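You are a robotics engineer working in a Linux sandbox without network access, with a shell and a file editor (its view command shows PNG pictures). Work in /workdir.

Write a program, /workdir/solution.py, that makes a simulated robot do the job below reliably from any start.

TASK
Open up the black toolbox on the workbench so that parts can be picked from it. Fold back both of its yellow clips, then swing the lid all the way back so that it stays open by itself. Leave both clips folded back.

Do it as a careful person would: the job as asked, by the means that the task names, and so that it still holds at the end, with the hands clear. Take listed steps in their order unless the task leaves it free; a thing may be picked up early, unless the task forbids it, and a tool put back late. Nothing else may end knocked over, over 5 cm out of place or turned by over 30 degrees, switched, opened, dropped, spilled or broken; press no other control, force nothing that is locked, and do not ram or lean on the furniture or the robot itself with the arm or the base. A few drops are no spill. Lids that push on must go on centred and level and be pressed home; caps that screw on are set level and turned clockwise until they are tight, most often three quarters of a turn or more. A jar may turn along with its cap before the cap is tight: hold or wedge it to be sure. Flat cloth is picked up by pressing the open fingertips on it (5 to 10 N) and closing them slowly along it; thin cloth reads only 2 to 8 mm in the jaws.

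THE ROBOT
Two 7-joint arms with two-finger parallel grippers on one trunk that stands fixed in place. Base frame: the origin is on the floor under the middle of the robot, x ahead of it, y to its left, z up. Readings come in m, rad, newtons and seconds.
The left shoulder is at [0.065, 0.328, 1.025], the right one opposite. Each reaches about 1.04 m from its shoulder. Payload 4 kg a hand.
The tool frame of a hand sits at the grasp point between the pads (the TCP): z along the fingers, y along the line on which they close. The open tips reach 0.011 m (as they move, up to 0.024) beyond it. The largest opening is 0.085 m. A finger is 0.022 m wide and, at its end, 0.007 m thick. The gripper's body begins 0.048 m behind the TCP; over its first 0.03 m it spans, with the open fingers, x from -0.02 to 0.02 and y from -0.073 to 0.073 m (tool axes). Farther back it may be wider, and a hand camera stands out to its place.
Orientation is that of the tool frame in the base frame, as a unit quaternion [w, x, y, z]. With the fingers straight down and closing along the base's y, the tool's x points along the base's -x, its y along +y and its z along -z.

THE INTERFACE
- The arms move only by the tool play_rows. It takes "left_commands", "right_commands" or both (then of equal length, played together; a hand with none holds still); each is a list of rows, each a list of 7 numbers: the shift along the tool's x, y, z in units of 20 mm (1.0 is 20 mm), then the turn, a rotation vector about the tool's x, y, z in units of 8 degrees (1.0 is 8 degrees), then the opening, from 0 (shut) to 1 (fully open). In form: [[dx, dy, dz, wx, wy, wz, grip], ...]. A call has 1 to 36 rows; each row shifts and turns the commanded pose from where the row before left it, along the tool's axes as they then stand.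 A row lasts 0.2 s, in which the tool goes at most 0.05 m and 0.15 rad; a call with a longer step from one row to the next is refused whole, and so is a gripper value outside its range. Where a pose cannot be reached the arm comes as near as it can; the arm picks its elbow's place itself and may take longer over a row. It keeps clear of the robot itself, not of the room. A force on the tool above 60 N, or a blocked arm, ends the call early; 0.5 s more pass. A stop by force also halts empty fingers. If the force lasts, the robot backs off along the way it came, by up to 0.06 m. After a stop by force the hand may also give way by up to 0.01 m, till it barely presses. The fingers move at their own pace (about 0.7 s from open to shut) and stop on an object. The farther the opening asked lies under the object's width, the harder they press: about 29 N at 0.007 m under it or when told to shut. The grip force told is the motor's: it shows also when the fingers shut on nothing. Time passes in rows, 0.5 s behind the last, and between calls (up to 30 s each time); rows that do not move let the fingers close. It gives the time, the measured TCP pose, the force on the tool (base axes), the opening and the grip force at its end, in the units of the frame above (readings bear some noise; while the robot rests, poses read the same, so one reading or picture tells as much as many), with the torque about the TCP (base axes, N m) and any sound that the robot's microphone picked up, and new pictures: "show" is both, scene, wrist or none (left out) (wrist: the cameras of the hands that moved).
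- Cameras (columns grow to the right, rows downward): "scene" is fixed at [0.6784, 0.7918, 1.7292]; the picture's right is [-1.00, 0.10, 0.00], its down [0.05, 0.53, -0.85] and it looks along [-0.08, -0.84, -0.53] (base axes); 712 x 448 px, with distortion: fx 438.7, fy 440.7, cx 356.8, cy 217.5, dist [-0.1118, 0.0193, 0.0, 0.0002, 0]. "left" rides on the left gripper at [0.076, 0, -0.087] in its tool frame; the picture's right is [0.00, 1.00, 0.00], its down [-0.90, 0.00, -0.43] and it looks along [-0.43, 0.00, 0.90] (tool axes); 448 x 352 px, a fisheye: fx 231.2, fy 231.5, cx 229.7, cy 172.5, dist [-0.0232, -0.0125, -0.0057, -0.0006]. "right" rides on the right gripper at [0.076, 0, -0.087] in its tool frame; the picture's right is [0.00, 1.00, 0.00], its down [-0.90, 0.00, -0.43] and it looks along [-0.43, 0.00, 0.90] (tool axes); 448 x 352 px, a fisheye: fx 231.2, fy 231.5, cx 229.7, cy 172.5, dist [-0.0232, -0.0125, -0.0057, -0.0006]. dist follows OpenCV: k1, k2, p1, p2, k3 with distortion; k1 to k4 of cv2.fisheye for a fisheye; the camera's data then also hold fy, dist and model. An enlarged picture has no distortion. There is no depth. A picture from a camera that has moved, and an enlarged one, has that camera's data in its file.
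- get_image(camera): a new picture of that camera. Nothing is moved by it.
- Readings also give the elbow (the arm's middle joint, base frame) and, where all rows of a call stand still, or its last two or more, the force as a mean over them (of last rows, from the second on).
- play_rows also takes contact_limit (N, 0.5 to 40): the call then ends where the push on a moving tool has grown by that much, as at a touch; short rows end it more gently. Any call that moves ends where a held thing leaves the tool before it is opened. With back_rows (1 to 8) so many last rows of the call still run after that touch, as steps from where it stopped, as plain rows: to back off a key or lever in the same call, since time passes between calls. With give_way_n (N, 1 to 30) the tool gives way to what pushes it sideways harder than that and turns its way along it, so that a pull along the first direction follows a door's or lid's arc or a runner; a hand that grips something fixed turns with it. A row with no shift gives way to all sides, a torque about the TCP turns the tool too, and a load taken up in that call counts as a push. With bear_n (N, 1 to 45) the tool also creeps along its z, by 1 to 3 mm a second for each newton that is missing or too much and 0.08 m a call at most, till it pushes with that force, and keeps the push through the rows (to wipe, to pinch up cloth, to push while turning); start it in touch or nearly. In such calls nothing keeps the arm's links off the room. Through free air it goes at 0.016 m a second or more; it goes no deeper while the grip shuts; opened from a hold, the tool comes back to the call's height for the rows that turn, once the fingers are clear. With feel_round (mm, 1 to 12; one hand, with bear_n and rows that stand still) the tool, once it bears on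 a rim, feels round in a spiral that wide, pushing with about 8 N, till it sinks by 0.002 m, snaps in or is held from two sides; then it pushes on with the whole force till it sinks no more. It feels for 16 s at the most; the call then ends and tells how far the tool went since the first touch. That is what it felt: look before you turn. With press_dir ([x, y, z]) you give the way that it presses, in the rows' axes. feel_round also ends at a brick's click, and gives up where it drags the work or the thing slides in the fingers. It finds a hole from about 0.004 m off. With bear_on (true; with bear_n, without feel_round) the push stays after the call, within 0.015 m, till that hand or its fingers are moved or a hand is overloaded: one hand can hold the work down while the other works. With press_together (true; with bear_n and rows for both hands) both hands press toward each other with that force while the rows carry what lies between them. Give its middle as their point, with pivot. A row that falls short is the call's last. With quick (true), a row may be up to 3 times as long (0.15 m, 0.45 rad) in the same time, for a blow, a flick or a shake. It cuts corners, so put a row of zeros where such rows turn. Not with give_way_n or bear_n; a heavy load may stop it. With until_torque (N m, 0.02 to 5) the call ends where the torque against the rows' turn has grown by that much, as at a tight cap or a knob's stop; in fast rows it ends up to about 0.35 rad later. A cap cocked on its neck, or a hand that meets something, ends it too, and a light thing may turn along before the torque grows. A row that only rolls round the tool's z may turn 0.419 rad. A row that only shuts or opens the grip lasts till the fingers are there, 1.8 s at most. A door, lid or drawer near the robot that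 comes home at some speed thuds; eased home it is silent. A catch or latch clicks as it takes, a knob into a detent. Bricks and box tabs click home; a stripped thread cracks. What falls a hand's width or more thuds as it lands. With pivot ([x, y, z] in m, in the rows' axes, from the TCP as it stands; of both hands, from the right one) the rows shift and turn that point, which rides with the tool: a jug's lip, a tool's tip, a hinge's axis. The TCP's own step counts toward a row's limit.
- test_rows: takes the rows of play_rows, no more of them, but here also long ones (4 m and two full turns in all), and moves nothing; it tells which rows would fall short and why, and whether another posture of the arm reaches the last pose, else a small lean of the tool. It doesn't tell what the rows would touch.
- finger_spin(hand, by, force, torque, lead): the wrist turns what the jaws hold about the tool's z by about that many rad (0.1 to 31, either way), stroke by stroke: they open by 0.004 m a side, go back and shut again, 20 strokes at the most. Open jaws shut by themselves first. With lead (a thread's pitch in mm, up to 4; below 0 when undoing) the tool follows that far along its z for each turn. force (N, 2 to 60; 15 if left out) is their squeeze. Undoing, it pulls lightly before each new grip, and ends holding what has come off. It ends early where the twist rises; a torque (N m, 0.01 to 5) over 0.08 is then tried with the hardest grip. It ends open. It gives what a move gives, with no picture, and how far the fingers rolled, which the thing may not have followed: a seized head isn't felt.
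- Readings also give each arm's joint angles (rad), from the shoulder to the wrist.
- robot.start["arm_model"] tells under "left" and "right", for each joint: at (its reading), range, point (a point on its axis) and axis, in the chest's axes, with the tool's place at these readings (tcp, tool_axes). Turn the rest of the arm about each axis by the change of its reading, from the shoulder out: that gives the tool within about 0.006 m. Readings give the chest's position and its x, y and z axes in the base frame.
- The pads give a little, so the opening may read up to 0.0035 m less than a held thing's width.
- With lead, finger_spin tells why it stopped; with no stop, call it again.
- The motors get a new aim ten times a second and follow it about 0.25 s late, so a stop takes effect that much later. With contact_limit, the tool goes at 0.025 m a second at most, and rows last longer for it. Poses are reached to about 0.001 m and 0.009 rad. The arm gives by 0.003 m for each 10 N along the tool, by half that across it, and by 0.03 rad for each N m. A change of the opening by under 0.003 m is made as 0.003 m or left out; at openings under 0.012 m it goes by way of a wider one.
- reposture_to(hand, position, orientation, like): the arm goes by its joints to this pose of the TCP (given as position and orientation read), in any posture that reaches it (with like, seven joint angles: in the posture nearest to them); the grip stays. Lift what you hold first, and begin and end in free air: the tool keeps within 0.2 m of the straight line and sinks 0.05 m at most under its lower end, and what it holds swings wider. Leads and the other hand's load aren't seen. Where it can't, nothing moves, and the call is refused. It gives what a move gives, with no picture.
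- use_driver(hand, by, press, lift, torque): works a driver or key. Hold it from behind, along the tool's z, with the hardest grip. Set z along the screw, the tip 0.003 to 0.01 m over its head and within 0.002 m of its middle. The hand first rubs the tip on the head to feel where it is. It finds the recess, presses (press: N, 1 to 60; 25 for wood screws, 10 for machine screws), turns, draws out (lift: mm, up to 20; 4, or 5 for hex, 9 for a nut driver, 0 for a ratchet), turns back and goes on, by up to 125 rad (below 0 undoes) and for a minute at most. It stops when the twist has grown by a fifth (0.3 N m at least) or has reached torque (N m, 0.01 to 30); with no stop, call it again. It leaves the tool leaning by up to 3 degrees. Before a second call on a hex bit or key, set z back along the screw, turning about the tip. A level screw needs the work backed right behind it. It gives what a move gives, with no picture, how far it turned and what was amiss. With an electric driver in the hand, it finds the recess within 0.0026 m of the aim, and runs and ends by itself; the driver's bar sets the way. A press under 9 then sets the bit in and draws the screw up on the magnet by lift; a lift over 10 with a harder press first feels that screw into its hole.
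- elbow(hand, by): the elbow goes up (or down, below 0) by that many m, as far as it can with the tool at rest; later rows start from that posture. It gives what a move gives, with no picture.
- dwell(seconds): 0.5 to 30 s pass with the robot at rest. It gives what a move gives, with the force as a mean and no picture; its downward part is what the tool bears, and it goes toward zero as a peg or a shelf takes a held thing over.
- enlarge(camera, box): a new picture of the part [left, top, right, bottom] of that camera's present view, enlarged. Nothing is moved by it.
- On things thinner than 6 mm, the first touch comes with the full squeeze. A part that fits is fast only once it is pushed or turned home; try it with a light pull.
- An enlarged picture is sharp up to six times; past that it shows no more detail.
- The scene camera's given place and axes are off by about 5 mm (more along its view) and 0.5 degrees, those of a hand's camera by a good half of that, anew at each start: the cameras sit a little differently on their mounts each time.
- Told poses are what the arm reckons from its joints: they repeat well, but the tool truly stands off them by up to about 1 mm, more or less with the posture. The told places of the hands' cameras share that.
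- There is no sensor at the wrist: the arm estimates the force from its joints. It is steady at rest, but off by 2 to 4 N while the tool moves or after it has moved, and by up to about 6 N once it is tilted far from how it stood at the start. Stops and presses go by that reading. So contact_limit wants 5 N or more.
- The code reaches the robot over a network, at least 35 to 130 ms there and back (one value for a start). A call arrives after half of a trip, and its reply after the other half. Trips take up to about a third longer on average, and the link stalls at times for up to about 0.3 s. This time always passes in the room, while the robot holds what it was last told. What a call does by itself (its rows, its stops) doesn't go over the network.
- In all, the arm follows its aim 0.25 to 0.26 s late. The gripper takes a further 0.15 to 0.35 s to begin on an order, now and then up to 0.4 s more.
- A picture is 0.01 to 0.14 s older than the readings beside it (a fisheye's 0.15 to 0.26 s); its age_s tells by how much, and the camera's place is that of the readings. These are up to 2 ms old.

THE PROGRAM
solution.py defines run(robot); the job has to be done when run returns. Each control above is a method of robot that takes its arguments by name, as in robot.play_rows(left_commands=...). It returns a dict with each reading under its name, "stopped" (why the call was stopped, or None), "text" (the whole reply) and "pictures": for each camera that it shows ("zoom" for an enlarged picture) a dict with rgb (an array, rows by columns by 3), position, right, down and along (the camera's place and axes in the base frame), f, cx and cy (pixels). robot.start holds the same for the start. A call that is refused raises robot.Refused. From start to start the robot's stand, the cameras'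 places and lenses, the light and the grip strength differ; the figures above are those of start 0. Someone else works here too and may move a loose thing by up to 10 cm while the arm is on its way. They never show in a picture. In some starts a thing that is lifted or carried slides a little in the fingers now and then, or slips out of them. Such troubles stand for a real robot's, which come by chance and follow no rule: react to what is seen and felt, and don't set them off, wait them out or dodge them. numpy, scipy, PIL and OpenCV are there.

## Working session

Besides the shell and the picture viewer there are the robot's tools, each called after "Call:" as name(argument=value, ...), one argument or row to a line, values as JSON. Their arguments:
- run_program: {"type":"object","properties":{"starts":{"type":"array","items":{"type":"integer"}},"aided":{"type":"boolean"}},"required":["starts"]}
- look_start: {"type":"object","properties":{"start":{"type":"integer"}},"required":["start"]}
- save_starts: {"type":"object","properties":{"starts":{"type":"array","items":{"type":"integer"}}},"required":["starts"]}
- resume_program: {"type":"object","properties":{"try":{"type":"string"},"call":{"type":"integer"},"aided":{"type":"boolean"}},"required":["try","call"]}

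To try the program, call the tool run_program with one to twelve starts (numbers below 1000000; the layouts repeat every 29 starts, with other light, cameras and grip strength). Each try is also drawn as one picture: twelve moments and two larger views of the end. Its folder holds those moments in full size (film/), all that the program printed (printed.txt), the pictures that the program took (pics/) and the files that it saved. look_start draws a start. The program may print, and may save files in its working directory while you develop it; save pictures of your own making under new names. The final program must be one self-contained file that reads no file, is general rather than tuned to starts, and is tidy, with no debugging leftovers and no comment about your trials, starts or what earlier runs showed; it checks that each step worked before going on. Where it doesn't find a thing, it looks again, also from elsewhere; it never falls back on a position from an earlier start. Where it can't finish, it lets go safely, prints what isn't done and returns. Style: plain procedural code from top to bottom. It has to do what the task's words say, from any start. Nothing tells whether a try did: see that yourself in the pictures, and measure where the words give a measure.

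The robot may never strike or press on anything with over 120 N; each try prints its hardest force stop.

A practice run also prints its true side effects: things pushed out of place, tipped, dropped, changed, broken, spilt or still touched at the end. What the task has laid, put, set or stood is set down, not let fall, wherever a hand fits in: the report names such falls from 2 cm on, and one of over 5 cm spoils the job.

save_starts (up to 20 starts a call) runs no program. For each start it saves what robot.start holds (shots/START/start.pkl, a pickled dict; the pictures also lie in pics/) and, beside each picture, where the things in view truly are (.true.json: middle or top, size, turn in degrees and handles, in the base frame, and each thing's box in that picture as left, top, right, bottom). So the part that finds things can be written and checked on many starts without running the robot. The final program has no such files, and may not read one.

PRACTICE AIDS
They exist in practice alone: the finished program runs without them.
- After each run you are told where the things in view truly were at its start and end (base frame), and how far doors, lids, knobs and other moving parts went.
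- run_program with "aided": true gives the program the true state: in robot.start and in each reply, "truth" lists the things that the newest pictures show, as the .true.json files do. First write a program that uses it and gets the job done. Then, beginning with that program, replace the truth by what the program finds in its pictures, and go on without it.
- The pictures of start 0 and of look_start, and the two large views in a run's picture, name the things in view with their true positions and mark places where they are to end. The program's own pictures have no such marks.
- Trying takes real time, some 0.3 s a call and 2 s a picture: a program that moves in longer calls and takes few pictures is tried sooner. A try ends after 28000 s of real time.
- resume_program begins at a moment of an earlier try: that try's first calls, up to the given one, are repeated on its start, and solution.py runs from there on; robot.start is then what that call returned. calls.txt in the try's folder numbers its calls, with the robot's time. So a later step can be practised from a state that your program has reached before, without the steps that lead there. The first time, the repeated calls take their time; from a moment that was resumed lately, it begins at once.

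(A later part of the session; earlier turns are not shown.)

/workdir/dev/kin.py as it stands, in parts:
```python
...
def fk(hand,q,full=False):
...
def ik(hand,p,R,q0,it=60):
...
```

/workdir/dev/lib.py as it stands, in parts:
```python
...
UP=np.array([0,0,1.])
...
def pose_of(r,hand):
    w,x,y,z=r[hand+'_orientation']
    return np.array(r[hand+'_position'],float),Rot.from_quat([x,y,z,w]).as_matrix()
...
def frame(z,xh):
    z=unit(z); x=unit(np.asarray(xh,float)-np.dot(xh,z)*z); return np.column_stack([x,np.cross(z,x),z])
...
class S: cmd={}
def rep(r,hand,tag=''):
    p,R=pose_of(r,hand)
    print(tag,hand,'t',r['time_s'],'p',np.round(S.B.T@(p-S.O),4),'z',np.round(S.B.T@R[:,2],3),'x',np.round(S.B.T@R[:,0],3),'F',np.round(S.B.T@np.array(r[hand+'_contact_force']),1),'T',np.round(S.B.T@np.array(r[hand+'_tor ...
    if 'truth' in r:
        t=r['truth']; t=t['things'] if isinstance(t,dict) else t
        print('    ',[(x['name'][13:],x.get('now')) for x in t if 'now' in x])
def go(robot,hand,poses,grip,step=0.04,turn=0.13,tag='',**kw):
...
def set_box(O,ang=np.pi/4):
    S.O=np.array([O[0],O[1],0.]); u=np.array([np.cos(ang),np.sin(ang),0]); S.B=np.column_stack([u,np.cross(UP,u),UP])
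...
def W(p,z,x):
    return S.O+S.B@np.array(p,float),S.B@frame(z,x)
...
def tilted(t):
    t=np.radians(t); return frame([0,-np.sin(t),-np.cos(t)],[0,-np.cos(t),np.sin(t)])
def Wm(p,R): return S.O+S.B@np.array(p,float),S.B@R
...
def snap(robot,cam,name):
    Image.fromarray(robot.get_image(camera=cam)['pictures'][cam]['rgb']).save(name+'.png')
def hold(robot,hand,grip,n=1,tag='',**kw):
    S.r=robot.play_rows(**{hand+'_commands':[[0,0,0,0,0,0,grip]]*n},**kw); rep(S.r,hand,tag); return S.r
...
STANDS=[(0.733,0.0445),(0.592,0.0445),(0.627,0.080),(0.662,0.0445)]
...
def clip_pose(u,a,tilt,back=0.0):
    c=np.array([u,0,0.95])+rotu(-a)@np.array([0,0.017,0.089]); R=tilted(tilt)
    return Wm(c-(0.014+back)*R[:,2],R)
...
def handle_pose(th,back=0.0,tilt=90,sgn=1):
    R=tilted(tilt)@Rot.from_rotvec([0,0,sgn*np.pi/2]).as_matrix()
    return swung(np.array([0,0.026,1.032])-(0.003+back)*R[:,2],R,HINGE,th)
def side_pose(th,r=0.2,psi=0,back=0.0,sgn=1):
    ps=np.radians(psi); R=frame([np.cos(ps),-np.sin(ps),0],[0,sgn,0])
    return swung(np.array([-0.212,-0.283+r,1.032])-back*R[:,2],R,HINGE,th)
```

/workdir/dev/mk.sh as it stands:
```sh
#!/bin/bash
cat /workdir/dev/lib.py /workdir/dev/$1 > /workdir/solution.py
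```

```bash
cd /workdir; python3 -c "
import pickle,numpy as np
print({(tuple(np.round(pickle.load(open(f'/workdir/shots/{s}/start.pkl','rb'))[h+'_joint angles'],0)),h) for s in range(40) for h in ('left','right')})
" | sed 's/np.float64//g'; cat >> dev/kin.py <<'E'
def press2(u,z,t=45,n=-0.14):
    t=np.radians(t); return W([u,n,z],[np.sin(t),0,-np.cos(t)],UP)
def summ(hand,q,poses,tag,pr=True):
    p,R=fk(hand,q); Q=[];worst=0;E=[];D=[]
    for P,T in poses:
        rv=Rot.from_matrix(R.T@T).as_rotvec(); n=max(1,int(np.ceil(max(np.linalg.norm(P-p)/0.03,np.linalg.norm(rv)/0.1))))
        for i in range(1,n+1):
            q,e=ik(hand,p+(P-p)*i/n,R@Rot.from_rotvec(rv*i/n).as_matrix(),q); worst=max(worst,e); Q.append(q); pts=fk(hand,q,True)[2]; E.append(pts[3]); D.append(np.linalg.norm(pts[5]-pts[1]))
        p,R=P,T
    Q=np.array(Q);E=np.array(E)
    if pr: print('%-6s %.3f'%(tag,worst),' '.join('%.1f..%.1f'%(a,b) for a,b in zip(Q.min(0),Q.max(0))),'el z>%.2f y %.2f..%.2f'%(E[:,2].min(),E[:,1].min(),E[:,1].max()),'d %.2f..%.2f'%(min(D),max(D)))
    return q
def nearest(hand,p,R,like,it=40):
    like=np.array(like,float); q,e=ik(hand,p,R,like)
    for i in range(it):
        pp,T,pts,axs=fk(hand,q,True); J=np.vstack([np.cross(axs,pp-pts).T,0.3*axs.T]); N=np.linalg.svd(J)[2][-1]
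        d=N@(like-q)
        if abs(d)<0.01: break
        q,e=ik(hand,p,R,q+N*np.clip(0.5*d,-0.2,0.2))
    return q,e
E
cat > dev/t1.py <<'E'
from kin import *
OS=[STANDS[0],STANDS[1],(0.81,0.0),(0.80,0.115),(0.56,0.08),(0.56,0.0)]
for name,like in (('neg',[2.1,-0.9,1.7,1.8,0.0,0.5,0.8]),('pos',[-1.0,0.9,-1.4,1.8,0.0,0.5,0.8])):
  print(name)
  for O in OS[:4] if name=='neg' else OS:
    set_box(O)
    park=press2(-0.32,1.25,55,-0.18)
    q,e=nearest('right',*park,like); print(O,np.round(q,2))
    u=-0.04 if O[0]<0.75 else -0.12
    q1=summ('right',q,[press2(u,1.13),press2(u,1.08),press2(u,1.15),park],'press')
    q=summ('right',q,[side_pose(25,0.19,-15,back=0.08),side_pose(25,0.19,-15)],'side')
    q=summ('right',q,[side_pose(a,0.19,-15) for a in range(25,106,16)]+[side_pose(105,0.19,-15,back=0.1)],'swing')
E
cd dev; python3 t1.py
```

```text
{(((2.0), (-1.0), (1.0), (2.0), (1.0), (2.0), (2.0)), 'right'), (((-2.0), (-0.0), (-1.0), (2.0), (-0.0), (2.0), (-3.0)), 'left'), (((2.0), (-1.0), (1.0), (2.0), (1.0), (2.0), (2.0)), 'left')}
neg
(0.733, 0.0445) [ 1.91 -0.61  1.61  1.34  0.02  0.96  0.75]
press  0.000 1.9..3.0 -0.9..-0.6 1.6..2.2 0.8..1.3 -0.0..0.4 0.8..1.0 0.4..0.8 el z>1.30 y -0.54..-0.37 d 0.58..0.69
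side   0.000 1.8..2.2 -1.8..-0.6 1.2..1.6 1.4..1.9 0.0..0.7 0.2..0.8 0.8..2.1 el z>0.95 y -0.72..-0.56 d 0.43..0.56
swing  0.000 2.0..2.2 -1.7..-1.6 1.2..1.3 1.3..1.8 0.1..0.7 0.3..0.4 1.2..2.0 el z>0.98 y -0.70..-0.66 d 0.47..0.60
(0.592, 0.0445) [ 1.38 -0.66  1.07  1.69  0.07  0.94  0.62]
press  0.000 1.3..2.7 -0.6..-0.4 1.1..2.1 1.4..1.7 -0.0..0.3 0.5..0.9 0.3..0.7 el z>1.37 y -0.57..-0.41 d 0.49..0.57
side   0.000 1.4..1.9 -1.8..-0.7 1.0..1.4 1.8..2.3 0.1..1.0 -0.0..0.8 0.7..1.7 el z>0.94 y -0.75..-0.60 d 0.32..0.48
swing  0.000 1.7..1.9 -1.7..-1.6 1.2..1.4 1.8..2.3 0.3..1.0 -0.0..0.3 1.0..1.6 el z>0.96 y -0.74..-0.72 d 0.33..0.47
(0.81, 0.0) [ 2.18 -0.75  1.78  1.    0.12  1.13  0.79]
press  0.000 2.2..2.8 -0.9..-0.7 1.8..2.1 0.7..1.0 0.1..0.4 0.9..1.1 0.6..0.8 el z>1.28 y -0.55..-0.42 d 0.65..0.70
side   0.000 2.0..2.3 -1.8..-0.8 1.2..1.7 1.1..1.6 0.1..0.6 0.4..1.0 0.9..2.3 el z>0.95 y -0.70..-0.57 d 0.52..0.63
swing  0.000 2.2..2.4 -1.7..-1.6 1.2..1.3 0.7..1.5 0.0..0.6 0.5..0.7 1.3..2.2 el z>0.97 y -0.67..-0.60 d 0.55..0.69
(0.8, 0.115) [ 2.27 -0.63  1.81  1.18  0.09  0.92  0.65]
press  0.000 2.3..3.0 -0.9..-0.6 1.7..2.2 0.7..1.2 0.1..0.5 0.8..1.1 0.4..0.6 el z>1.29 y -0.52..-0.36 d 0.62..0.70
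side   0.000 2.1..2.4 -1.7..-0.6 1.3..1.8 1.3..1.8 0.1..0.8 0.1..0.8 0.7..2.0 el z>0.96 y -0.67..-0.52 d 0.47..0.59
swing  0.000 2.2..2.5 -1.7..-1.6 1.2..1.3 1.0..1.6 0.2..0.8 0.3..0.4 1.2..2.0 el z>0.98 y -0.65..-0.58 d 0.52..0.64
pos
(0.733, 0.0445) [-1.13  0.62 -1.46  1.29  0.03  0.96  0.74]
press  0.000 -1.1..-0.1 0.6..0.9 -1.4..-0.9 0.7..1.3 -0.0..0.4 0.8..1.0 0.4..0.8 el z>1.30 y -0.55..-0.37 d 0.59..0.69
side   0.000 -1.3..-0.9 0.6..1.8 -1.9..-1.5 1.4..1.9 0.0..0.7 0.2..0.8 0.8..2.1 el z>0.95 y -0.72..-0.57 d 0.44..0.57
swing  0.000 -1.1..-0.9 1.6..1.7 -1.9..-1.8 1.2..1.8 0.1..0.7 0.3..0.4 1.3..2.0 el z>0.98 y -0.70..-0.66 d 0.47..0.61
(0.592, 0.0445) [-1.69  0.64 -1.98  1.64  0.05  0.94  0.66]
press  0.000 -1.7..-0.4 0.4..0.6 -2.0..-1.0 1.4..1.7 -0.0..0.3 0.5..0.9 0.3..0.7 el z>1.38 y -0.56..-0.42 d 0.50..0.57
side   0.000 -1.7..-1.2 0.7..1.8 -2.0..-1.7 1.7..2.3 0.1..0.9 -0.0..0.8 0.7..1.8 el z>0.95 y -0.75..-0.59 d 0.33..0.48
swing  0.000 -1.4..-1.1 1.6..1.7 -1.9..-1.7 1.7..2.2 0.2..0.9 -0.0..0.3 1.0..1.7 el z>0.97 y -0.74..-0.72 d 0.34..0.48
(0.81, 0.0) [-0.89  0.76 -1.3   0.94  0.12  1.13  0.78]
press  0.000 -0.9..-0.3 0.8..0.9 -1.3..-1.0 0.6..0.9 0.1..0.4 0.9..1.1 0.6..0.8 el z>1.28 y -0.56..-0.42 d 0.65..0.70
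side   0.000 -1.1..-0.8 0.8..1.8 -1.9..-1.4 1.1..1.6 0.1..0.6 0.4..1.0 0.9..2.3 el z>0.95 y -0.70..-0.57 d 0.52..0.63
swing  0.000 -0.9..-0.7 1.6..1.7 -1.9..-1.8 0.7..1.4 0.0..0.6 0.5..0.7 1.3..2.3 el z>0.97 y -0.67..-0.60 d 0.56..0.69
(0.8, 0.115) [-0.78  0.64 -1.27  1.13  0.1   0.92  0.63]
press  0.000 -0.8..-0.0 0.6..0.9 -1.3..-0.9 0.6..1.1 0.1..0.4 0.8..1.1 0.4..0.6 el z>1.29 y -0.51..-0.35 d 0.62..0.70
side   0.000 -1.0..-0.7 0.7..1.7 -1.9..-1.3 1.2..1.7 0.1..0.8 0.1..0.8 0.7..2.0 el z>0.96 y -0.67..-0.52 d 0.48..0.60
swing  0.000 -0.9..-0.6 1.6..1.7 -2.0..-1.9 1.0..1.6 0.2..0.8 0.3..0.4 1.2..2.0 el z>0.98 y -0.66..-0.59 d 0.53..0.65
(0.56, 0.08) [-1.77  0.64 -2.14  1.74  0.09  0.89  0.54]
press  0.000 -1.8..-0.3 0.3..0.6 -2.1..-0.9 1.4..1.7 -0.1..0.3 0.5..0.9 0.2..0.7 el z>1.38 y -0.56..-0.40 d 0.48..0.56
side   0.000 -1.8..-1.1 0.7..1.6 -2.2..-1.5 1.8..2.4 0.1..1.1 -0.3..0.8 0.6..1.6 el z>1.00 y -0.75..-0.58 d 0.28..0.45
swing  0.000 -1.4..-1.1 1.3..1.7 -1.9..-1.5 1.9..2.3 0.4..1.0 -0.3..0.2 0.8..1.6 el z>0.97 y -0.74..-0.71 d 0.30..0.44
(0.56, 0.0) [-1.8   0.71 -2.04  1.64  0.07  1.04  0.7 ]
press  0.000 -1.8..-0.6 0.4..0.7 -2.0..-1.1 1.5..1.7 -0.0..0.2 0.5..1.0 0.4..0.8 el z>1.36 y -0.58..-0.45 d 0.49..0.54
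side   0.000 -1.8..-1.3 0.8..1.9 -2.1..-1.8 1.7..2.2 0.1..0.9 0.2..0.9 0.8..1.8 el z>0.91 y -0.75..-0.61 d 0.33..0.48
swing  0.000 -1.5..-1.3 1.6..1.7 -1.9..-1.8 1.7..2.2 0.2..0.9 0.2..0.4 1.1..1.8 el z>0.97 y -0.75..-0.73 d 0.33..0.48
```

```bash
cd /workdir; cat > dev/t1.py <<'E'
from kin import *
OS=[STANDS[0],STANDS[1],(0.80,0.06),(0.56,0.08)]
for like in ([-1.3,1.1,-1.7,1.8,0,0.5,1.1],):
  for O in OS:
    set_box(O)
    view=Wm([0,0.15,1.22],tilted(55))
    q0,e=nearest('left',*view,like); print(O,np.round(q0,2))
    for u,t in ((0.16,45),(-0.16,42),(-0.16,33)):
        q=summ('left',q0,[clip_pose(u,0,t,0.08)]+[clip_pose(u,a,t) for a in range(0,101,20)]+[clip_pose(u,100,t,0.07),view],'clip%d'%t)
    for sg in (1,-1):
      q=summ('left',q0,[handle_pose(0,0.07,70,sg),handle_pose(0,0,70,sg),handle_pose(25,0,70,sg),handle_pose(25,0.08,70,sg),view],'h%d'%sg)
E
cd dev; python3 t1.py
```

```text
(0.733, 0.0445) [-0.87  0.47 -1.36  1.49  0.03  0.65  0.53]
clip45 0.000 -0.9..-0.3 0.5..1.0 -1.4..-0.9 0.9..1.5 0.1..0.3 0.5..0.9 0.5..0.7 el z>1.25 y 0.45..0.54 d 0.54..0.66
clip42 0.000 -0.9..0.2 0.4..0.6 -1.5..-0.4 1.5..2.0 0.0..0.5 -0.0..0.7 -0.2..0.5 el z>1.38 y 0.30..0.51 d 0.40..0.54
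clip33 0.000 -0.9..0.1 0.4..0.6 -1.4..-0.6 1.3..1.8 0.1..0.6 0.3..0.9 -0.3..0.5 el z>1.38 y 0.31..0.49 d 0.46..0.58
h1     0.000 -0.9..-0.2 0.5..0.8 -1.4..-0.9 0.9..1.9 0.1..0.9 -0.3..1.1 0.5..1.7 el z>1.31 y 0.40..0.51 d 0.43..0.65
h-1    0.000 -0.9..0.2 0.2..1.0 -1.4..-0.0 1.0..1.9 -0.8..-0.0 -0.2..1.0 -0.9..1.1 el z>1.24 y 0.28..0.57 d 0.43..0.65
(0.592, 0.0445) [-1.65  0.39 -2.08  1.84 -0.08  0.61  0.53]
clip45 0.000 -1.6..-0.6 0.4..0.8 -2.1..-1.0 1.5..1.9 -0.1..0.2 0.2..0.7 0.5..0.7 el z>1.32 y 0.48..0.56 d 0.42..0.53
clip42 0.000 -2.4..-1.6 -0.3..0.3 -2.8..-2.1 1.8..2.4 -2.2..-0.1 0.1..0.8 0.3..2.2 el z>1.42 y 0.20..0.46 d 0.30..0.45
clip33 0.000 -2.0..-1.6 -0.3..0.4 -2.6..-2.1 1.7..2.2 -1.1..-0.1 0.3..0.8 0.4..1.2 el z>1.42 y 0.19..0.47 d 0.36..0.49
h1     0.000 -1.8..-0.4 0.3..0.6 -2.1..-0.9 1.4..2.3 -0.3..0.6 -0.6..0.9 0.6..1.8 el z>1.38 y 0.42..0.51 d 0.30..0.55
h-1    0.000 -1.6..0.2 -0.2..1.1 -2.0..0.0 1.5..2.3 -1.2..-0.1 -0.7..0.9 -1.0..1.2 el z>1.23 y 0.32..0.61 d 0.30..0.55
(0.8, 0.06) [-0.69  0.61 -1.25  1.28  0.16  0.74  0.5 ]
clip45 0.000 -0.7..-0.2 0.6..1.1 -1.3..-1.0 0.4..1.3 0.2..0.4 0.7..1.2 0.5..0.7 el z>1.20 y 0.40..0.53 d 0.59..0.72
clip42 0.000 -0.7..0.0 0.5..0.7 -1.4..-0.6 1.3..1.8 0.2..0.5 0.1..0.8 -0.1..0.5 el z>1.36 y 0.33..0.50 d 0.45..0.59
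clip33 0.000 -0.7..0.1 0.5..0.7 -1.3..-0.7 1.1..1.6 0.2..0.6 0.4..1.0 -0.1..0.5 el z>1.34 y 0.31..0.50 d 0.50..0.62
h1     0.000 -0.7..-0.0 0.6..1.0 -1.4..-1.1 0.6..1.7 0.2..1.0 -0.1..1.3 0.4..1.8 el z>1.25 y 0.36..0.54 d 0.49..0.71
h-1    0.000 -0.7..0.2 0.4..1.0 -1.2..-0.2 0.6..1.7 -0.5..0.1 -0.0..1.2 -1.0..0.9 el z>1.24 y 0.29..0.55 d 0.49..0.70
(0.56, 0.08) [-1.81  0.49 -2.22  1.9  -0.03  0.67  0.51]
clip45 0.000 -1.8..-0.8 0.5..0.8 -2.2..-1.1 1.6..2.0 -0.1..0.3 0.2..0.7 0.5..0.8 el z>1.32 y 0.51..0.59 d 0.40..0.51
clip42 0.000 -2.4..-1.8 -0.2..0.4 -2.7..-2.3 1.9..2.5 -2.2..-0.0 0.1..0.8 0.1..2.4 el z>1.41 y 0.22..0.50 d 0.26..0.43
clip33 0.000 -2.2..-1.8 -0.2..0.5 -2.8..-2.2 1.8..2.3 -1.1..-0.0 0.2..0.8 0.2..1.2 el z>1.40 y 0.25..0.51 d 0.32..0.46
h1     0.000 -1.8..-0.6 0.5..0.5 -2.2..-1.0 1.6..2.4 -0.1..0.7 -0.6..0.9 0.6..1.7 el z>1.39 y 0.46..0.54 d 0.27..0.53
h-1    0.000 -1.8..-0.2 -0.2..1.1 -2.2..-0.1 1.6..2.4 -1.1..-0.1 -0.6..1.0 -0.9..1.3 el z>1.23 y 0.31..0.64 d 0.27..0.52
```

```bash
cd /workdir; cat > dev/e5.py <<'E'
def run(robot):
    set_box([0.733-0.002,0.0445+0.002])
    S.r=robot.dwell(seconds=0.5)
    go(robot,'right',[side_pose(23.4,0.2,0,0)],1,tag='ats',step=0.01,contact_limit=8)
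    hold(robot,'right',0,tag='shut')
    hold(robot,'left',1,tag='lopen')
    p,R=pose_of(S.r,'left')
    go(robot,'left',[(p-0.1*R[:,2],R),Wm([0,0.25,1.25],tilted(78))],1,tag='laway')
    for th in (30,45,58,66,74,82,90,97):
        go(robot,'right',[side_pose(th-7),side_pose(th)],0,tag='th%d'%th,step=0.015)
        hold(robot,'right',1,tag='open')
        S.r=robot.dwell(seconds=1.5); rep(S.r,'right','waited')
        snap(robot,'left','l'); snap(robot,'scene','s')
        hold(robot,'right',0,tag='shut')
E
dev/mk.sh e5.py
```

```text
(no output)
```

Call:
resume_program(
  try="005_start0",
  call=60,
  aided=true,
)

```text
start 0: the program ran to its end; ended at 165 s after 53 calls; force stops 0; side effects: toolbox lid is still touched; picture: runs/007_start0/film.png
truly, at the start (base frame, m): near toolbox left clip middle [0.839, 0.165, 0.995], turned to 0.0 degrees (shut 0.0, open 100.0); near toolbox right clip middle [0.612, -0.061, 0.995], turned to 0.0 degrees (shut 0.0, open 100.0); near toolbox lid middle [0.834, -0.056, 1.031], turned to -0.0 degrees (shut 0.0, open 105.0)
truly, at the end (base frame, m): near toolbox left clip middle [0.814, 0.192, 0.931], turned to 100.0 degrees (shut 0.0, open 100.0); near toolbox right clip middle [0.589, -0.036, 0.931], turned to 100.0 degrees (shut 0.0, open 100.0); near toolbox lid middle [0.967, -0.184, 1.137], turned to 97.3 degrees (shut 0.0, open 105.0)
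truly, parts that move: near toolbox left clip turns from 0 (shut) to 100 (open) degrees: 0 at the start, 0 to 100 on the way, 100 at the end; near toolbox right clip turns from 0 (shut) to 100 (open) degrees: 0 at the start, 0 to 100 on the way, 100 at the end; near toolbox lid turns from 0 (shut) to 105 (open) degrees: -0 at the start, -0 to 100.4 on the way, 97.3 at the end
 [('left clip', 100.0), ('right clip', 100.0), ('lid', 81.9)]
shut right t 151.2 p [-0.2119 -0.2859  1.2042] z [1.    0.002 0.003] x [-0.003  0.137  0.991] F [-0.2 -3.3  2. ] T [-0.08  0.3  -0.53] w 0.0583 29.2 q [ 2.17 -1.38  1.31  1.41  0.57  0.41  0.94] stop None 
     [('left clip', 100.0), ('right clip', 100.0), ('lid', 81.9)]
th90 right t 152.4 p [-0.2118 -0.3145  1.2021] z [ 1.     0.004 -0.   ] x [ 0. -0.  1.] F [ 0.4 -3.2  3.3] T [-0.46  0.09  0.92] w 0.0583 28.9 q [ 2.2  -1.4   1.31  1.3   0.51  0.49  0.9 ] stop None 
     [('left clip', 100.0), ('right clip', 100.0), ('lid', 89.9)]
open right t 153.5 p [-0.2118 -0.314   1.2016] z [1.    0.001 0.   ] x [ 0. -0.  1.] F [ 1.1 -2.8  1.4] T [-0.32  0.26  0.12] w 0.0853 0.1 q [ 2.19 -1.4   1.31  1.3   0.51  0.49  0.9 ] stop None 
     [('left clip', 100.0), ('right clip', 100.0), ('lid', 89.9)]
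waited right t 155.6 p [-0.2119 -0.314   1.2016] z [1.    0.001 0.   ] x [ 0. -0.  1.] F [ 1.1 -2.6  1.5] T [-0.31  0.27  0.11] w 0.0853 0.0 q [ 2.19 -1.4   1.31  1.3   0.51  0.49  0.9 ] stop None 
     [('left clip', 100.0), ('right clip', 100.0), ('lid', 89.9)]
shut right t 158.2 p [-0.2118 -0.3142  1.2016] z [1.    0.    0.003] x [-0.003 -0.     1.   ] F [-0.5 -2.2  0.2] T [-0.01  0.36 -0.74] w 0.0583 28.7 q [ 2.19 -1.4   1.31  1.31  0.51  0.48  0.9 ] stop None 
     [('left clip', 100.0), ('right clip', 100.0), ('lid', 89.9)]
th97 right t 159.4 p [-0.2116 -0.3382  1.1966] z [ 1.    -0.     0.001] x [-0.001 -0.122  0.993] F [-0.2 -6.9  0.6] T [-0.48  0.1   1.31] w 0.0583 29.0 q [ 2.22 -1.41  1.31  1.21  0.47  0.55  0.85] stop None 
     [('left clip', 100.0), ('right clip', 100.0), ('lid', 96.8)]
open right t 160.7 p [-0.2116 -0.3382  1.1965] z [ 1.    -0.002  0.003] x [-0.003 -0.122  0.992] F [-1.1 -4.4  0.5] T [-0.35  0.3   0.3 ] w 0.0853 0.0 q [ 2.22 -1.41  1.31  1.21  0.47  0.55  0.85] stop None 
     [('left clip', 100.0), ('right clip', 100.0), ('lid', 100.4)]
waited right t 162.8 p [-0.2116 -0.3382  1.1965] z [ 1.    -0.002  0.003] x [-0.003 -0.122  0.992] F [-1.2 -4.5  0.1] T [-0.33  0.28  0.28] w 0.0853 0.0 q [ 2.22 -1.41  1.31  1.21  0.47  0.55  0.85] stop None 
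     [('left clip', 100.0), ('right clip', 100.0), ('lid', 100.4)]
shut right t 165.2 p [-0.2143 -0.3403  1.198 ] z [ 1.    -0.005  0.009] x [-0.01  -0.123  0.992] F [-4.  -4.9  3.6] T [-0.06  0.11 -0.53] w 0.0583 28.3 q [ 2.22 -1.42  1.3   1.21  0.46  0.55  0.86] stop None 
     [('left clip', 100.0), ('right clip', 100.0), ('lid', 97.3)]
```

```bash
cd /workdir/runs/007_start0; grep -A1 -E '^(waited|th)' printed.txt | grep -v '^--' | paste - - | sed -E "s/ (right|left) t .*'lid', / lid /" | tr '\n' ' '; ls pics | grep png | tr '\n' ' '; cat pics/$(ls pics | grep json | tail -1)
```

```text
th30 lid 30.2)] waited lid 26.5)] th45 lid 45.0)] waited lid 41.3)] th58 lid 58.0)] waited lid 54.3)] th66 lid 65.9)] waited lid 65.9)] th74 lid 73.8)] waited lid 74.0)] th82 lid 81.8)] waited lid 81.9)] th90 lid 89.9)] waited lid 89.9)] th97 lid 96.8)] waited lid 100.4)] 077_left.png 088_left.png 089_scene.png 095_left.png 096_scene.png 102_left.png 103_scene.png 109_left.png 110_scene.png 115_left.png 116_scene.png 121_left.png 122_scene.png 127_left.png 128_scene.png 133_left.png 134_scene.png {"position": [0.6784, 0.7918, 1.7292], "right": [-0.9954, 0.0955, 0.0], "down": [0.051, 0.5312, -0.8457], "along": [-0.0808, -0.8418, -0.5337], "f": 438.7, "cx": 356.8, "cy": 217.5, "fy": 440.7, "dist": [-0.1118, 0.0193, 0.0, 0.0002, 0], "model": "radial", "age_s": 0.032}
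```

```bash
cd /workdir; cat > dev/main.py <<'E'
"""Open the toolbox: fold back both yellow clips, then swing the lid back to its stop.

The box is light, so the right hand holds it down while the left hand folds the clips. The left
hand then raises the lid by its handle; the right hand takes it by its side and eases it back.

Box frame: the origin lies midway between the clips' hinges, x runs along the front toward the
left clip, y points out of the front, z up. A "box" is the array [x, y, z, yaw, left, right]: that
frame in the base frame, and how far each clip is folded. Lengths are in m, angles in degrees.
"""
import itertools

import cv2
import numpy as np
from scipy.spatial.transform import Rotation

# The toolbox. A clip's parts (plate, tab, hook) are given from its hinge, as opposite corners.
CLIP_X = (0.16, -0.16)
CLIP_NAMES = ("left clip", "right clip")
CLIP_PARTS = (((-0.035, 0.007, -0.005), (0.035, 0.013, 0.072)),
              ((-0.025, 0.013, 0.071), (0.025, 0.021, 0.097)),
              ((-0.030, -0.003, 0.064), (0.030, 0.007, 0.072)))
CLIP_MIDDLE = np.array([0.0, 0.010, 0.045])
TAB_GRIP = np.array([0.0, 0.017, 0.089])
TAB_WIDTH = 0.050
CLIP_STOP = 100.0
LID_HINGE = np.array([0.0, -0.283, 0.051])
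LID_MIDDLE = np.array([0.0, -0.142, 0.082])
LID_HALF = np.array([0.230, 0.139, 0.029])
LID_ROUNDING = 0.014
LID_STOP = 105.0
HANDLE = np.array([0.0, 0.026, 0.082])
HANDLE_WIDTH = 0.012

# The robot. Its postures keep the elbows up and out, and the joints far from their limits.
SHOULDER = {"left": np.array([0.065, 0.328, 1.025]), "right": np.array([0.065, -0.328, 1.025])}
POSTURE = {"left": [-1.3, 1.1, -1.7, 1.8, 0.0, 0.5, 1.1],
           "right": [-1.0, 0.9, -1.4, 1.8, 0.0, 0.5, 0.8]}
WRIST_TO_TCP = 0.31
EASY_REACH = (0.34, 0.67)
FINGERTIP_ROW = 0.12
TIP_BELOW_TCP = 0.022

HANDOVER_ANGLE = 25.0
CLIP_SLACK = 8.0
LID_SLACK = 5.0
TRIES = 4


class StepFailed(Exception):
    """A step did not work; the text says what was seen or felt."""


# ---------------------------------------------------------------- poses

def turn(axis, angle):
    return Rotation.from_euler(axis, angle, degrees=True).as_matrix()


def leaning(tilt, heading=-90.0):
    """Tool axes with the fingers `tilt` off straight down, toward `heading`, the camera on top."""
    return turn("z", heading) @ turn("y", 180.0 - tilt) @ turn("z", 180.0)


def to_base(box, points):
    return box[:3] + np.asarray(points) @ turn("z", box[3]).T


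def to_box(box, point):
    return turn("z", box[3]).T @ (point - box[:3])


def on_clip(side, angle, points):
    return np.array([CLIP_X[side], 0.0, 0.0]) + np.asarray(points) @ turn("x", -angle).T


def on_lid(angle, points):
    return LID_HINGE + (np.asarray(points) - LID_HINGE) @ turn("x", angle).T


def box_pose(box, point, axes, back=0.0):
    """The base-frame pose of a tool that stands `back` short of a point of the box frame."""
    return to_base(box, point - back * axes[:, 2]), turn("z", box[3]) @ axes


def clip_view_pose(box):
    return box_pose(box, np.array([0.0, 0.16, 0.26]), leaning(56.0))


def lid_view_pose(box):
    return box_pose(box, np.array([0.0, 0.16, 0.32]), leaning(80.0))


def park_pose(box):
    return box_pose(box, np.array([-0.35, -0.18, 0.30]), leaning(55.0, 0.0))


def press_pose(box, x, above):
    height = LID_MIDDLE[2] + LID_HALF[2] + TIP_BELOW_TCP + above
    return box_pose(box, np.array([x, LID_MIDDLE[1], height]), leaning(45.0, 0.0))


def tab_pose(box, side, angle, tilt, back=0.0):
    """The tab's edges between the pads, which let it swivel while the tool keeps its tilt."""
    return box_pose(box, on_clip(side, angle, TAB_GRIP), leaning(tilt), 0.014 + back)


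def handle_pose(box, angle, tilt, back=0.0):
    axes = turn("x", angle) @ leaning(tilt) @ turn("z", 90.0)
    return box_pose(box, on_lid(angle, HANDLE), axes, 0.004 + back)


def lid_side_pose(box, angle, back=0.0):
    """The lid's right side between the pads, across its thickness."""
    point = np.array([0.020 - LID_HALF[0], LID_HINGE[1] + 0.19, LID_MIDDLE[2]])
    axes = turn("x", angle) @ leaning(90.0, 15.0) @ turn("z", -90.0)
    return box_pose(box, on_lid(angle, point), axes, back)


def easiest(hand, options, poses_for):
    """The first option whose poses keep the wrist in easy reach, or else the one nearest to that."""
    def strain(option):
        reach = [np.linalg.norm(position - WRIST_TO_TCP * axes[:, 2] - SHOULDER[hand])
                 for position, axes in poses_for(option)]
        return max(0.0, EASY_REACH[0] - min(reach), max(reach) - EASY_REACH[1])
    return min(options, key=strain)


def steps_between(start, end, step):
    return np.linspace(start, end, int(np.ceil(abs(end - start) / step)) + 1)[1:]


# ---------------------------------------------------------------- seeing

def lens(picture):
    """The camera's axes (as rows), its matrix, its distortion and whether it is a fisheye."""
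    axes = np.array([picture["right"], picture["down"], picture["along"]], float)
    matrix = np.array([[picture["f"], 0.0, picture["cx"]],
                       [0.0, picture.get("fy", picture["f"]), picture["cy"]],
                       [0.0, 0.0, 1.0]])
    distortion = np.array(picture.get("dist", np.zeros(5)), float)
    return axes, matrix, distortion, picture.get("model") == "fisheye"


def project(picture, points):
    axes, matrix, distortion, fisheye = lens(picture)
    local = (points - picture["position"]) @ axes.T
    local[:, 2] = np.maximum(local[:, 2], 0.01)
    projection = cv2.fisheye.projectPoints if fisheye else cv2.projectPoints
    pixels = projection(local[None], np.zeros(3), np.zeros(3), matrix, distortion)[0]
    return pixels.reshape(-1, 2) - 0.5


def rays_through(picture, pixels):
    axes, matrix, distortion, fisheye = lens(picture)
    undistort = cv2.fisheye.undistortPoints if fisheye else cv2.undistortPoints
    flat = undistort(np.array(pixels, float)[:, None] + 0.5, matrix, distortion).reshape(-1, 2)
    return np.column_stack([flat, np.ones(len(flat))]) @ axes


def free_view(picture):
    """True where the picture shows the room: inside the lens's circle and above the fingers."""
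    rows, columns = np.indices(picture["rgb"].shape[:2])
    if picture.get("model") != "fisheye":
        return rows >= 0
    right, down = (columns - picture["cx"]) / picture["f"], (rows - picture["cy"]) / picture["f"]
    return (down < FINGERTIP_ROW) & (np.hypot(right, down) < 0.95)


def yellow_mask(picture):
    """The share of each pixel that is the clips' yellow, whatever the light's colour."""
    seen = free_view(picture)
    rgb = cv2.GaussianBlur(picture["rgb"].astype(np.float32), (0, 0), 0.6) + 4.0
    rgb /= np.median((rgb / rgb.mean(axis=2, keepdims=True))[seen], axis=0)
    red, green, blue = rgb.transpose(2, 0, 1)
    excess = np.minimum(red, green) - blue
    purity = excess / np.maximum(red, green)
    core = (purity > 0.25) & (excess > 18.0) & (np.abs(red - green) < 0.55 * excess)
    window = np.ones((5, 5), np.uint8)
    peak = cv2.dilate(excess * core, window)
    floor = np.clip(cv2.erode(excess, window), 0.0, 0.3 * peak)
    share = np.clip((excess - floor) / np.maximum(peak - floor, 1.0) * 1.4 - 0.2, 0.0, 1.0)
    return (share * (peak > 0) * seen).astype(np.float32)


def clip_outlines(picture, box):
    corners = [list(itertools.product(*zip(*part))) for part in CLIP_PARTS]
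    points = np.array([on_clip(side, box[4 + side], corners) for side in (0, 1)])
    return project(picture, to_base(box, points.reshape(-1, 3))).reshape(-1, 8, 2)


def fit_box(picture, yellow, box, free):
    """Adjust the `free` entries of `box` till its clips cover the picture's yellow.

    Gives the box and the overlap (0 to 1) of the clips as drawn and as seen.
    """
    near = np.zeros(yellow.shape, np.uint8)
    for outline in clip_outlines(picture, box):
        cv2.fillConvexPoly(near, cv2.convexHull(np.int32(outline)), 1)
    near = cv2.dilate(near, np.ones((31, 31), np.uint8)) & free_view(picture)
    if not near.any():
        return box, 0.0
    left, top, width, height = cv2.boundingRect(near)
    near = near[top:top + height, left:left + width]
    target = yellow[top:top + height, left:left + width] * near

    def drawn(candidate):
        fine = np.zeros((4 * height, 4 * width), np.uint8)
        for outline in clip_outlines(picture, candidate):
            corners = np.int32(16 * (4 * (outline - (left, top)) + 1.5))
            cv2.fillConvexPoly(fine, cv2.convexHull(corners), 255, cv2.LINE_8, 4)
        return cv2.resize(fine, (width, height), interpolation=cv2.INTER_AREA) / 255.0 * near

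    def misfit(candidate, blur):
        return cv2.GaussianBlur(drawn(candidate) - target, (0, 0), blur).ravel()

    nudges = np.diag([0.001, 0.001, 0.001, 0.4, 1.5, 1.5])[list(free)]
    for blur in (5, 5, 5, 3, 3, 2, 2, 1, 1, 1):
        slopes = np.array([misfit(box + nudge, blur) - misfit(box - nudge, blur) for nudge in nudges]) / 2
        damping = 0.003 * np.eye(len(nudges))
        step = np.linalg.solve(slopes @ slopes.T + damping, -slopes @ misfit(box, blur))
        box = box + step / max(1.0, np.abs(step).max() / 10.0) @ nudges
    model = drawn(box)
    box[4:] = np.clip(box[4:], 0.0, CLIP_STOP)
    return box, np.minimum(model, target).sum() / max(np.maximum(model, target).sum(), 1.0)


def guess_boxes(picture, yellow, angles):
    """Rough boxes, likeliest first, from pairs of yellow blobs taken as clips at these angles."""
    _, _, stats, middles = cv2.connectedComponentsWithStats(np.uint8(yellow > 0.5))
    areas = stats[:, cv2.CC_STAT_AREA]
    blobs = [blob for blob in np.argsort(-areas) if blob > 0 and areas[blob] >= 12][:5]
    clips = np.array([on_clip(side, angles[side], CLIP_MIDDLE) for side in (0, 1)])
    span = (clips[0] - clips[1])[:2]
    guesses = []
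    for pair in itertools.permutations(blobs, 2):
        rays = rays_through(picture, middles[list(pair)])
        if rays[:, 2].max() > -0.1:
            continue
        drop = 0.5
        for _ in range(6):
            points = picture["position"] + rays * ((clips[:, 2] - drop) / rays[:, 2])[:, None]
            line = (points[0] - points[1])[:2]
            drop *= np.linalg.norm(span) / np.linalg.norm(line)
        yaw = np.degrees(np.arctan2(line[1], line[0]) - np.arctan2(span[1], span[0]))
        box = np.r_[points[0] - turn("z", yaw) @ clips[0], yaw, angles]
        distance = np.linalg.norm(points - picture["position"], axis=1)
        sizes = areas[list(pair)] * (distance / picture["f"]) ** 2
        facing = to_box(box, SHOULDER["left"])[1] > 0.25
        within_reach = np.linalg.norm(box[:3] - SHOULDER["left"]) < 1.0 and 0.6 < box[2] < 1.3
        if facing and within_reach and 0.0002 < sizes.min() and sizes.max() < 0.012:
            guesses.append((sizes.min(), box))
    return [box for _, box in sorted(guesses, key=lambda guess: -guess[0])]


def locate_box(picture):
    """The box that best explains a close picture of both clips, or None."""
    yellow = yellow_mask(picture)
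    fits = [fit_box(picture, yellow, guess, range(6))
            for angles in itertools.product((0.0, 50.0, CLIP_STOP), repeat=2)
            for guess in guess_boxes(picture, yellow, angles)[:2]]
    box, overlap = max(fits, key=lambda fit: fit[1], default=(None, 0.0))
    return box if overlap > 0.75 else None


def lid_angle(picture, box):
    """The angle at which the lid's outline best follows the picture's edges, or None."""
    rgb = cv2.GaussianBlur(picture["rgb"].astype(np.float32), (0, 0), 1.2)
    rightward = cv2.Sobel(rgb, cv2.CV_32F, 1, 0) / 8.0
    downward = cv2.Sobel(rgb, cv2.CV_32F, 0, 1) / 8.0
    seen = free_view(picture)
    ticks = np.array([tick for tick in itertools.product(np.linspace(-1, 1, 9), repeat=3)
                      if np.sum(np.abs(tick) == 1) >= 2])
    round_off = np.array([way for way in itertools.product((-1, 0, 1), repeat=3) if any(way)])
    round_off = LID_ROUNDING * round_off / np.linalg.norm(round_off, axis=1, keepdims=True)
    surface = (LID_MIDDLE + (ticks * (LID_HALF - LID_ROUNDING))[:, None] + round_off).reshape(-1, 3)

    def agreement(angle):
        pixels = project(picture, to_base(box, on_lid(angle, surface)))
        hull = cv2.convexHull(np.float32(pixels))[:, 0]
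        total = length = 0.0
        for start, end in zip(hull, np.roll(hull, -1, axis=0)):
            side = np.linalg.norm(end - start)
            x, y = np.int32(np.round(np.linspace(start, end, int(side) + 2))).T
            x, y = np.clip(x, 0, seen.shape[1] - 1), np.clip(y, 0, seen.shape[0] - 1)
            way = (end - start) / side
            across = np.sum((rightward[y, x] * way[1] - downward[y, x] * way[0]) ** 2, axis=1)
            along = np.sum((rightward[y, x] * way[0] + downward[y, x] * way[1]) ** 2, axis=1)
            total += side * np.mean(seen[y, x] * (across - 3 * along) / (across + 3 * along + 20.0))
            length += side
        return total / length

    angles = np.arange(0.0, LID_STOP + 1.0)
    scores = np.array([agreement(angle) for angle in angles])
    lid_angle.scores = scores
    return angles[scores.argmax()] if scores.max() > 0.25 else None
E
cat > dev/tv.py <<'E'
import sys,json,glob,pickle,time
sys.path.insert(0,'/workdir/dev')
from main import *
from PIL import Image
np.set_printoptions(suppress=True,precision=4,linewidth=200)
def load(f):
    p={k:(np.array(v) if isinstance(v,list) else v) for k,v in json.load(open(f[:-4]+'.json')).items()}; p['rgb']=np.array(Image.open(f).convert('RGB')); return p
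def truebox(things):
    d={x['name']:x for x in things}; a,b=d['near toolbox left clip'],d['near toolbox right clip']; l,r=np.array(a['pivot']),np.array(b['pivot'])
    return np.r_[(l+r)/2,np.degrees(np.arctan2(*(l-r)[1::-1])),a['now'],b['now']]
if __name__=='__main__':
    print(leaning(42),leaning(90,15)@turn('z',-90),leaning(70)@turn('z',90),sep='\n')
    for s in range(40):
        d=pickle.load(open(f'/workdir/shots/{s}/start.pkl','rb')); p=d['pictures']['scene']
        tb=truebox(json.load(open(f'/workdir/shots/{s}/pics/000_scene.true.json'))['things'])
        g=guess_boxes(p,yellow_mask(p),(0.,0.))
        print(s,len(g),np.round((g[0]-tb)[:4],3) if g else None,end=' | ' if s%3<2 else '\n')
    print()
    for f in ('003_start0/pics/002_left.png','005_start0/pics/057_left.png'):
        p=load('/workdir/runs/'+f); t=time.time(); print(locate_box(p),time.time()-t)
    box=np.array([0.731,0.0465,0.95,45,100,100])
    for f in sorted(glob.glob('/workdir/runs/007_start0/pics/*left.png'))+['/workdir/runs/006_start0/pics/100_left.png','/workdir/runs/005_start0/pics/057_left.png']:
        a=lid_angle(load(f),box+[0.002,-0.001,0,0,0,0]); sc=lid_angle.scores; k=sc.argmax(); o=np.abs(np.arange(len(sc))-k)>6
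        print(a,k,'%.2f  next %.2f'%(sc.max(),sc[o].max()))
E
python3 dev/tv.py
```

```text
[[ 0.     -1.      0.    ]
 [-0.7431 -0.     -0.6691]
 [ 0.6691  0.     -0.7431]]
[[-0.2588 -0.      0.9659]
 [ 0.9659 -0.      0.2588]
 [ 0.      1.      0.    ]]
[[-1.     -0.      0.    ]
 [-0.      0.342  -0.9397]
 [ 0.     -0.9397 -0.342 ]]
0 1 [-0.001  0.008  0.007  0.402] | 1 1 [-0.002 -0.002  0.017  0.071] | 2 1 [ 0.006  0.007 -0.005 -0.193]
3 1 [-0.005 -0.014  0.021 -0.205] | 4 1 [-0.01   0.003  0.009  0.037] | 5 1 [-0.001  0.006  0.009  0.212]
6 1 [ 0.01  -0.003  0.006  0.182] | 7 1 [ 0.003  0.006 -0.007 -0.235] | 8 1 [-0.004 -0.006  0.038  0.281]
9 1 [-0.002  0.007 -0.002 -0.111] | 10 1 [-0.002  0.003  0.025  0.349] | 11 1 [-0.004  0.011  0.04  -0.55 ]
12 1 [-0.004 -0.011  0.016  0.695] | 13 1 [-0.008 -0.002  0.005 -0.259] | 14 1 [-0.005  0.002  0.022  0.107]
15 1 [-0.004  0.006  0.029 -0.142] | 16 1 [-0.008 -0.005 -0.     0.185] | 17 1 [-0.009 -0.011  0.012  0.258]
18 1 [0.007 0.003 0.02  0.67 ] | 19 1 [ 0.    -0.002  0.019  0.131] | 20 1 [0.012 0.003 0.03  0.081]
21 1 [-0.002 -0.012 -0.003  0.613] | 22 1 [ 0.007  0.021  0.024 -0.465] | 23 1 [ 0.004 -0.001  0.025 -0.147]
24 1 [ 0.003 -0.006 -0.    -0.06 ] | 25 1 [ 0.012 -0.006  0.016  0.362] | 26 1 [ 0.01  -0.006  0.012  0.187]
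27 1 [0.001 0.004 0.021 0.234] | 28 1 [ 0.004  0.005  0.026 -0.121] | 29 1 [-0.004  0.014  0.023 -0.437]
30 1 [ 0.014 -0.005  0.006 -0.273] | 31 1 [-0.011  0.004  0.014 -0.151] | 32 1 [ 0.007  0.005 -0.003  0.269]
33 1 [ 0.003  0.011  0.034 -0.669] | 34 1 [-0.015 -0.005  0.015  0.452] | 35 1 [0.001 0.003 0.003 0.003]
36 1 [-0.013 -0.004  0.016 -0.115] | 37 1 [-0.007  0.008 -0.008  0.391] | 38 1 [-0.002  0.014  0.018  0.206]
39 1 [-0.003  0.001  0.012  0.34 ] | 
[ 0.7327  0.0466  0.9495 45.3007  0.      0.    ] 0.7641806602478027
[  0.7227   0.0549   0.9541  45.9643 100.     100.    ] 0.5030744075775146
None 23 0.24  next 0.19
26.0 26 0.64  next 0.19
30.0 30 0.46  next 0.46
53.0 53 0.37  next 0.34
64.0 64 0.40  next 0.20
72.0 72 0.40  next 0.26
86.0 86 0.38  next 0.34
95.0 95 0.47  next 0.42
105.0 105 0.47  next 0.32
100.0 100 0.33  next 0.18
2.0 2 0.41  next 0.28
```

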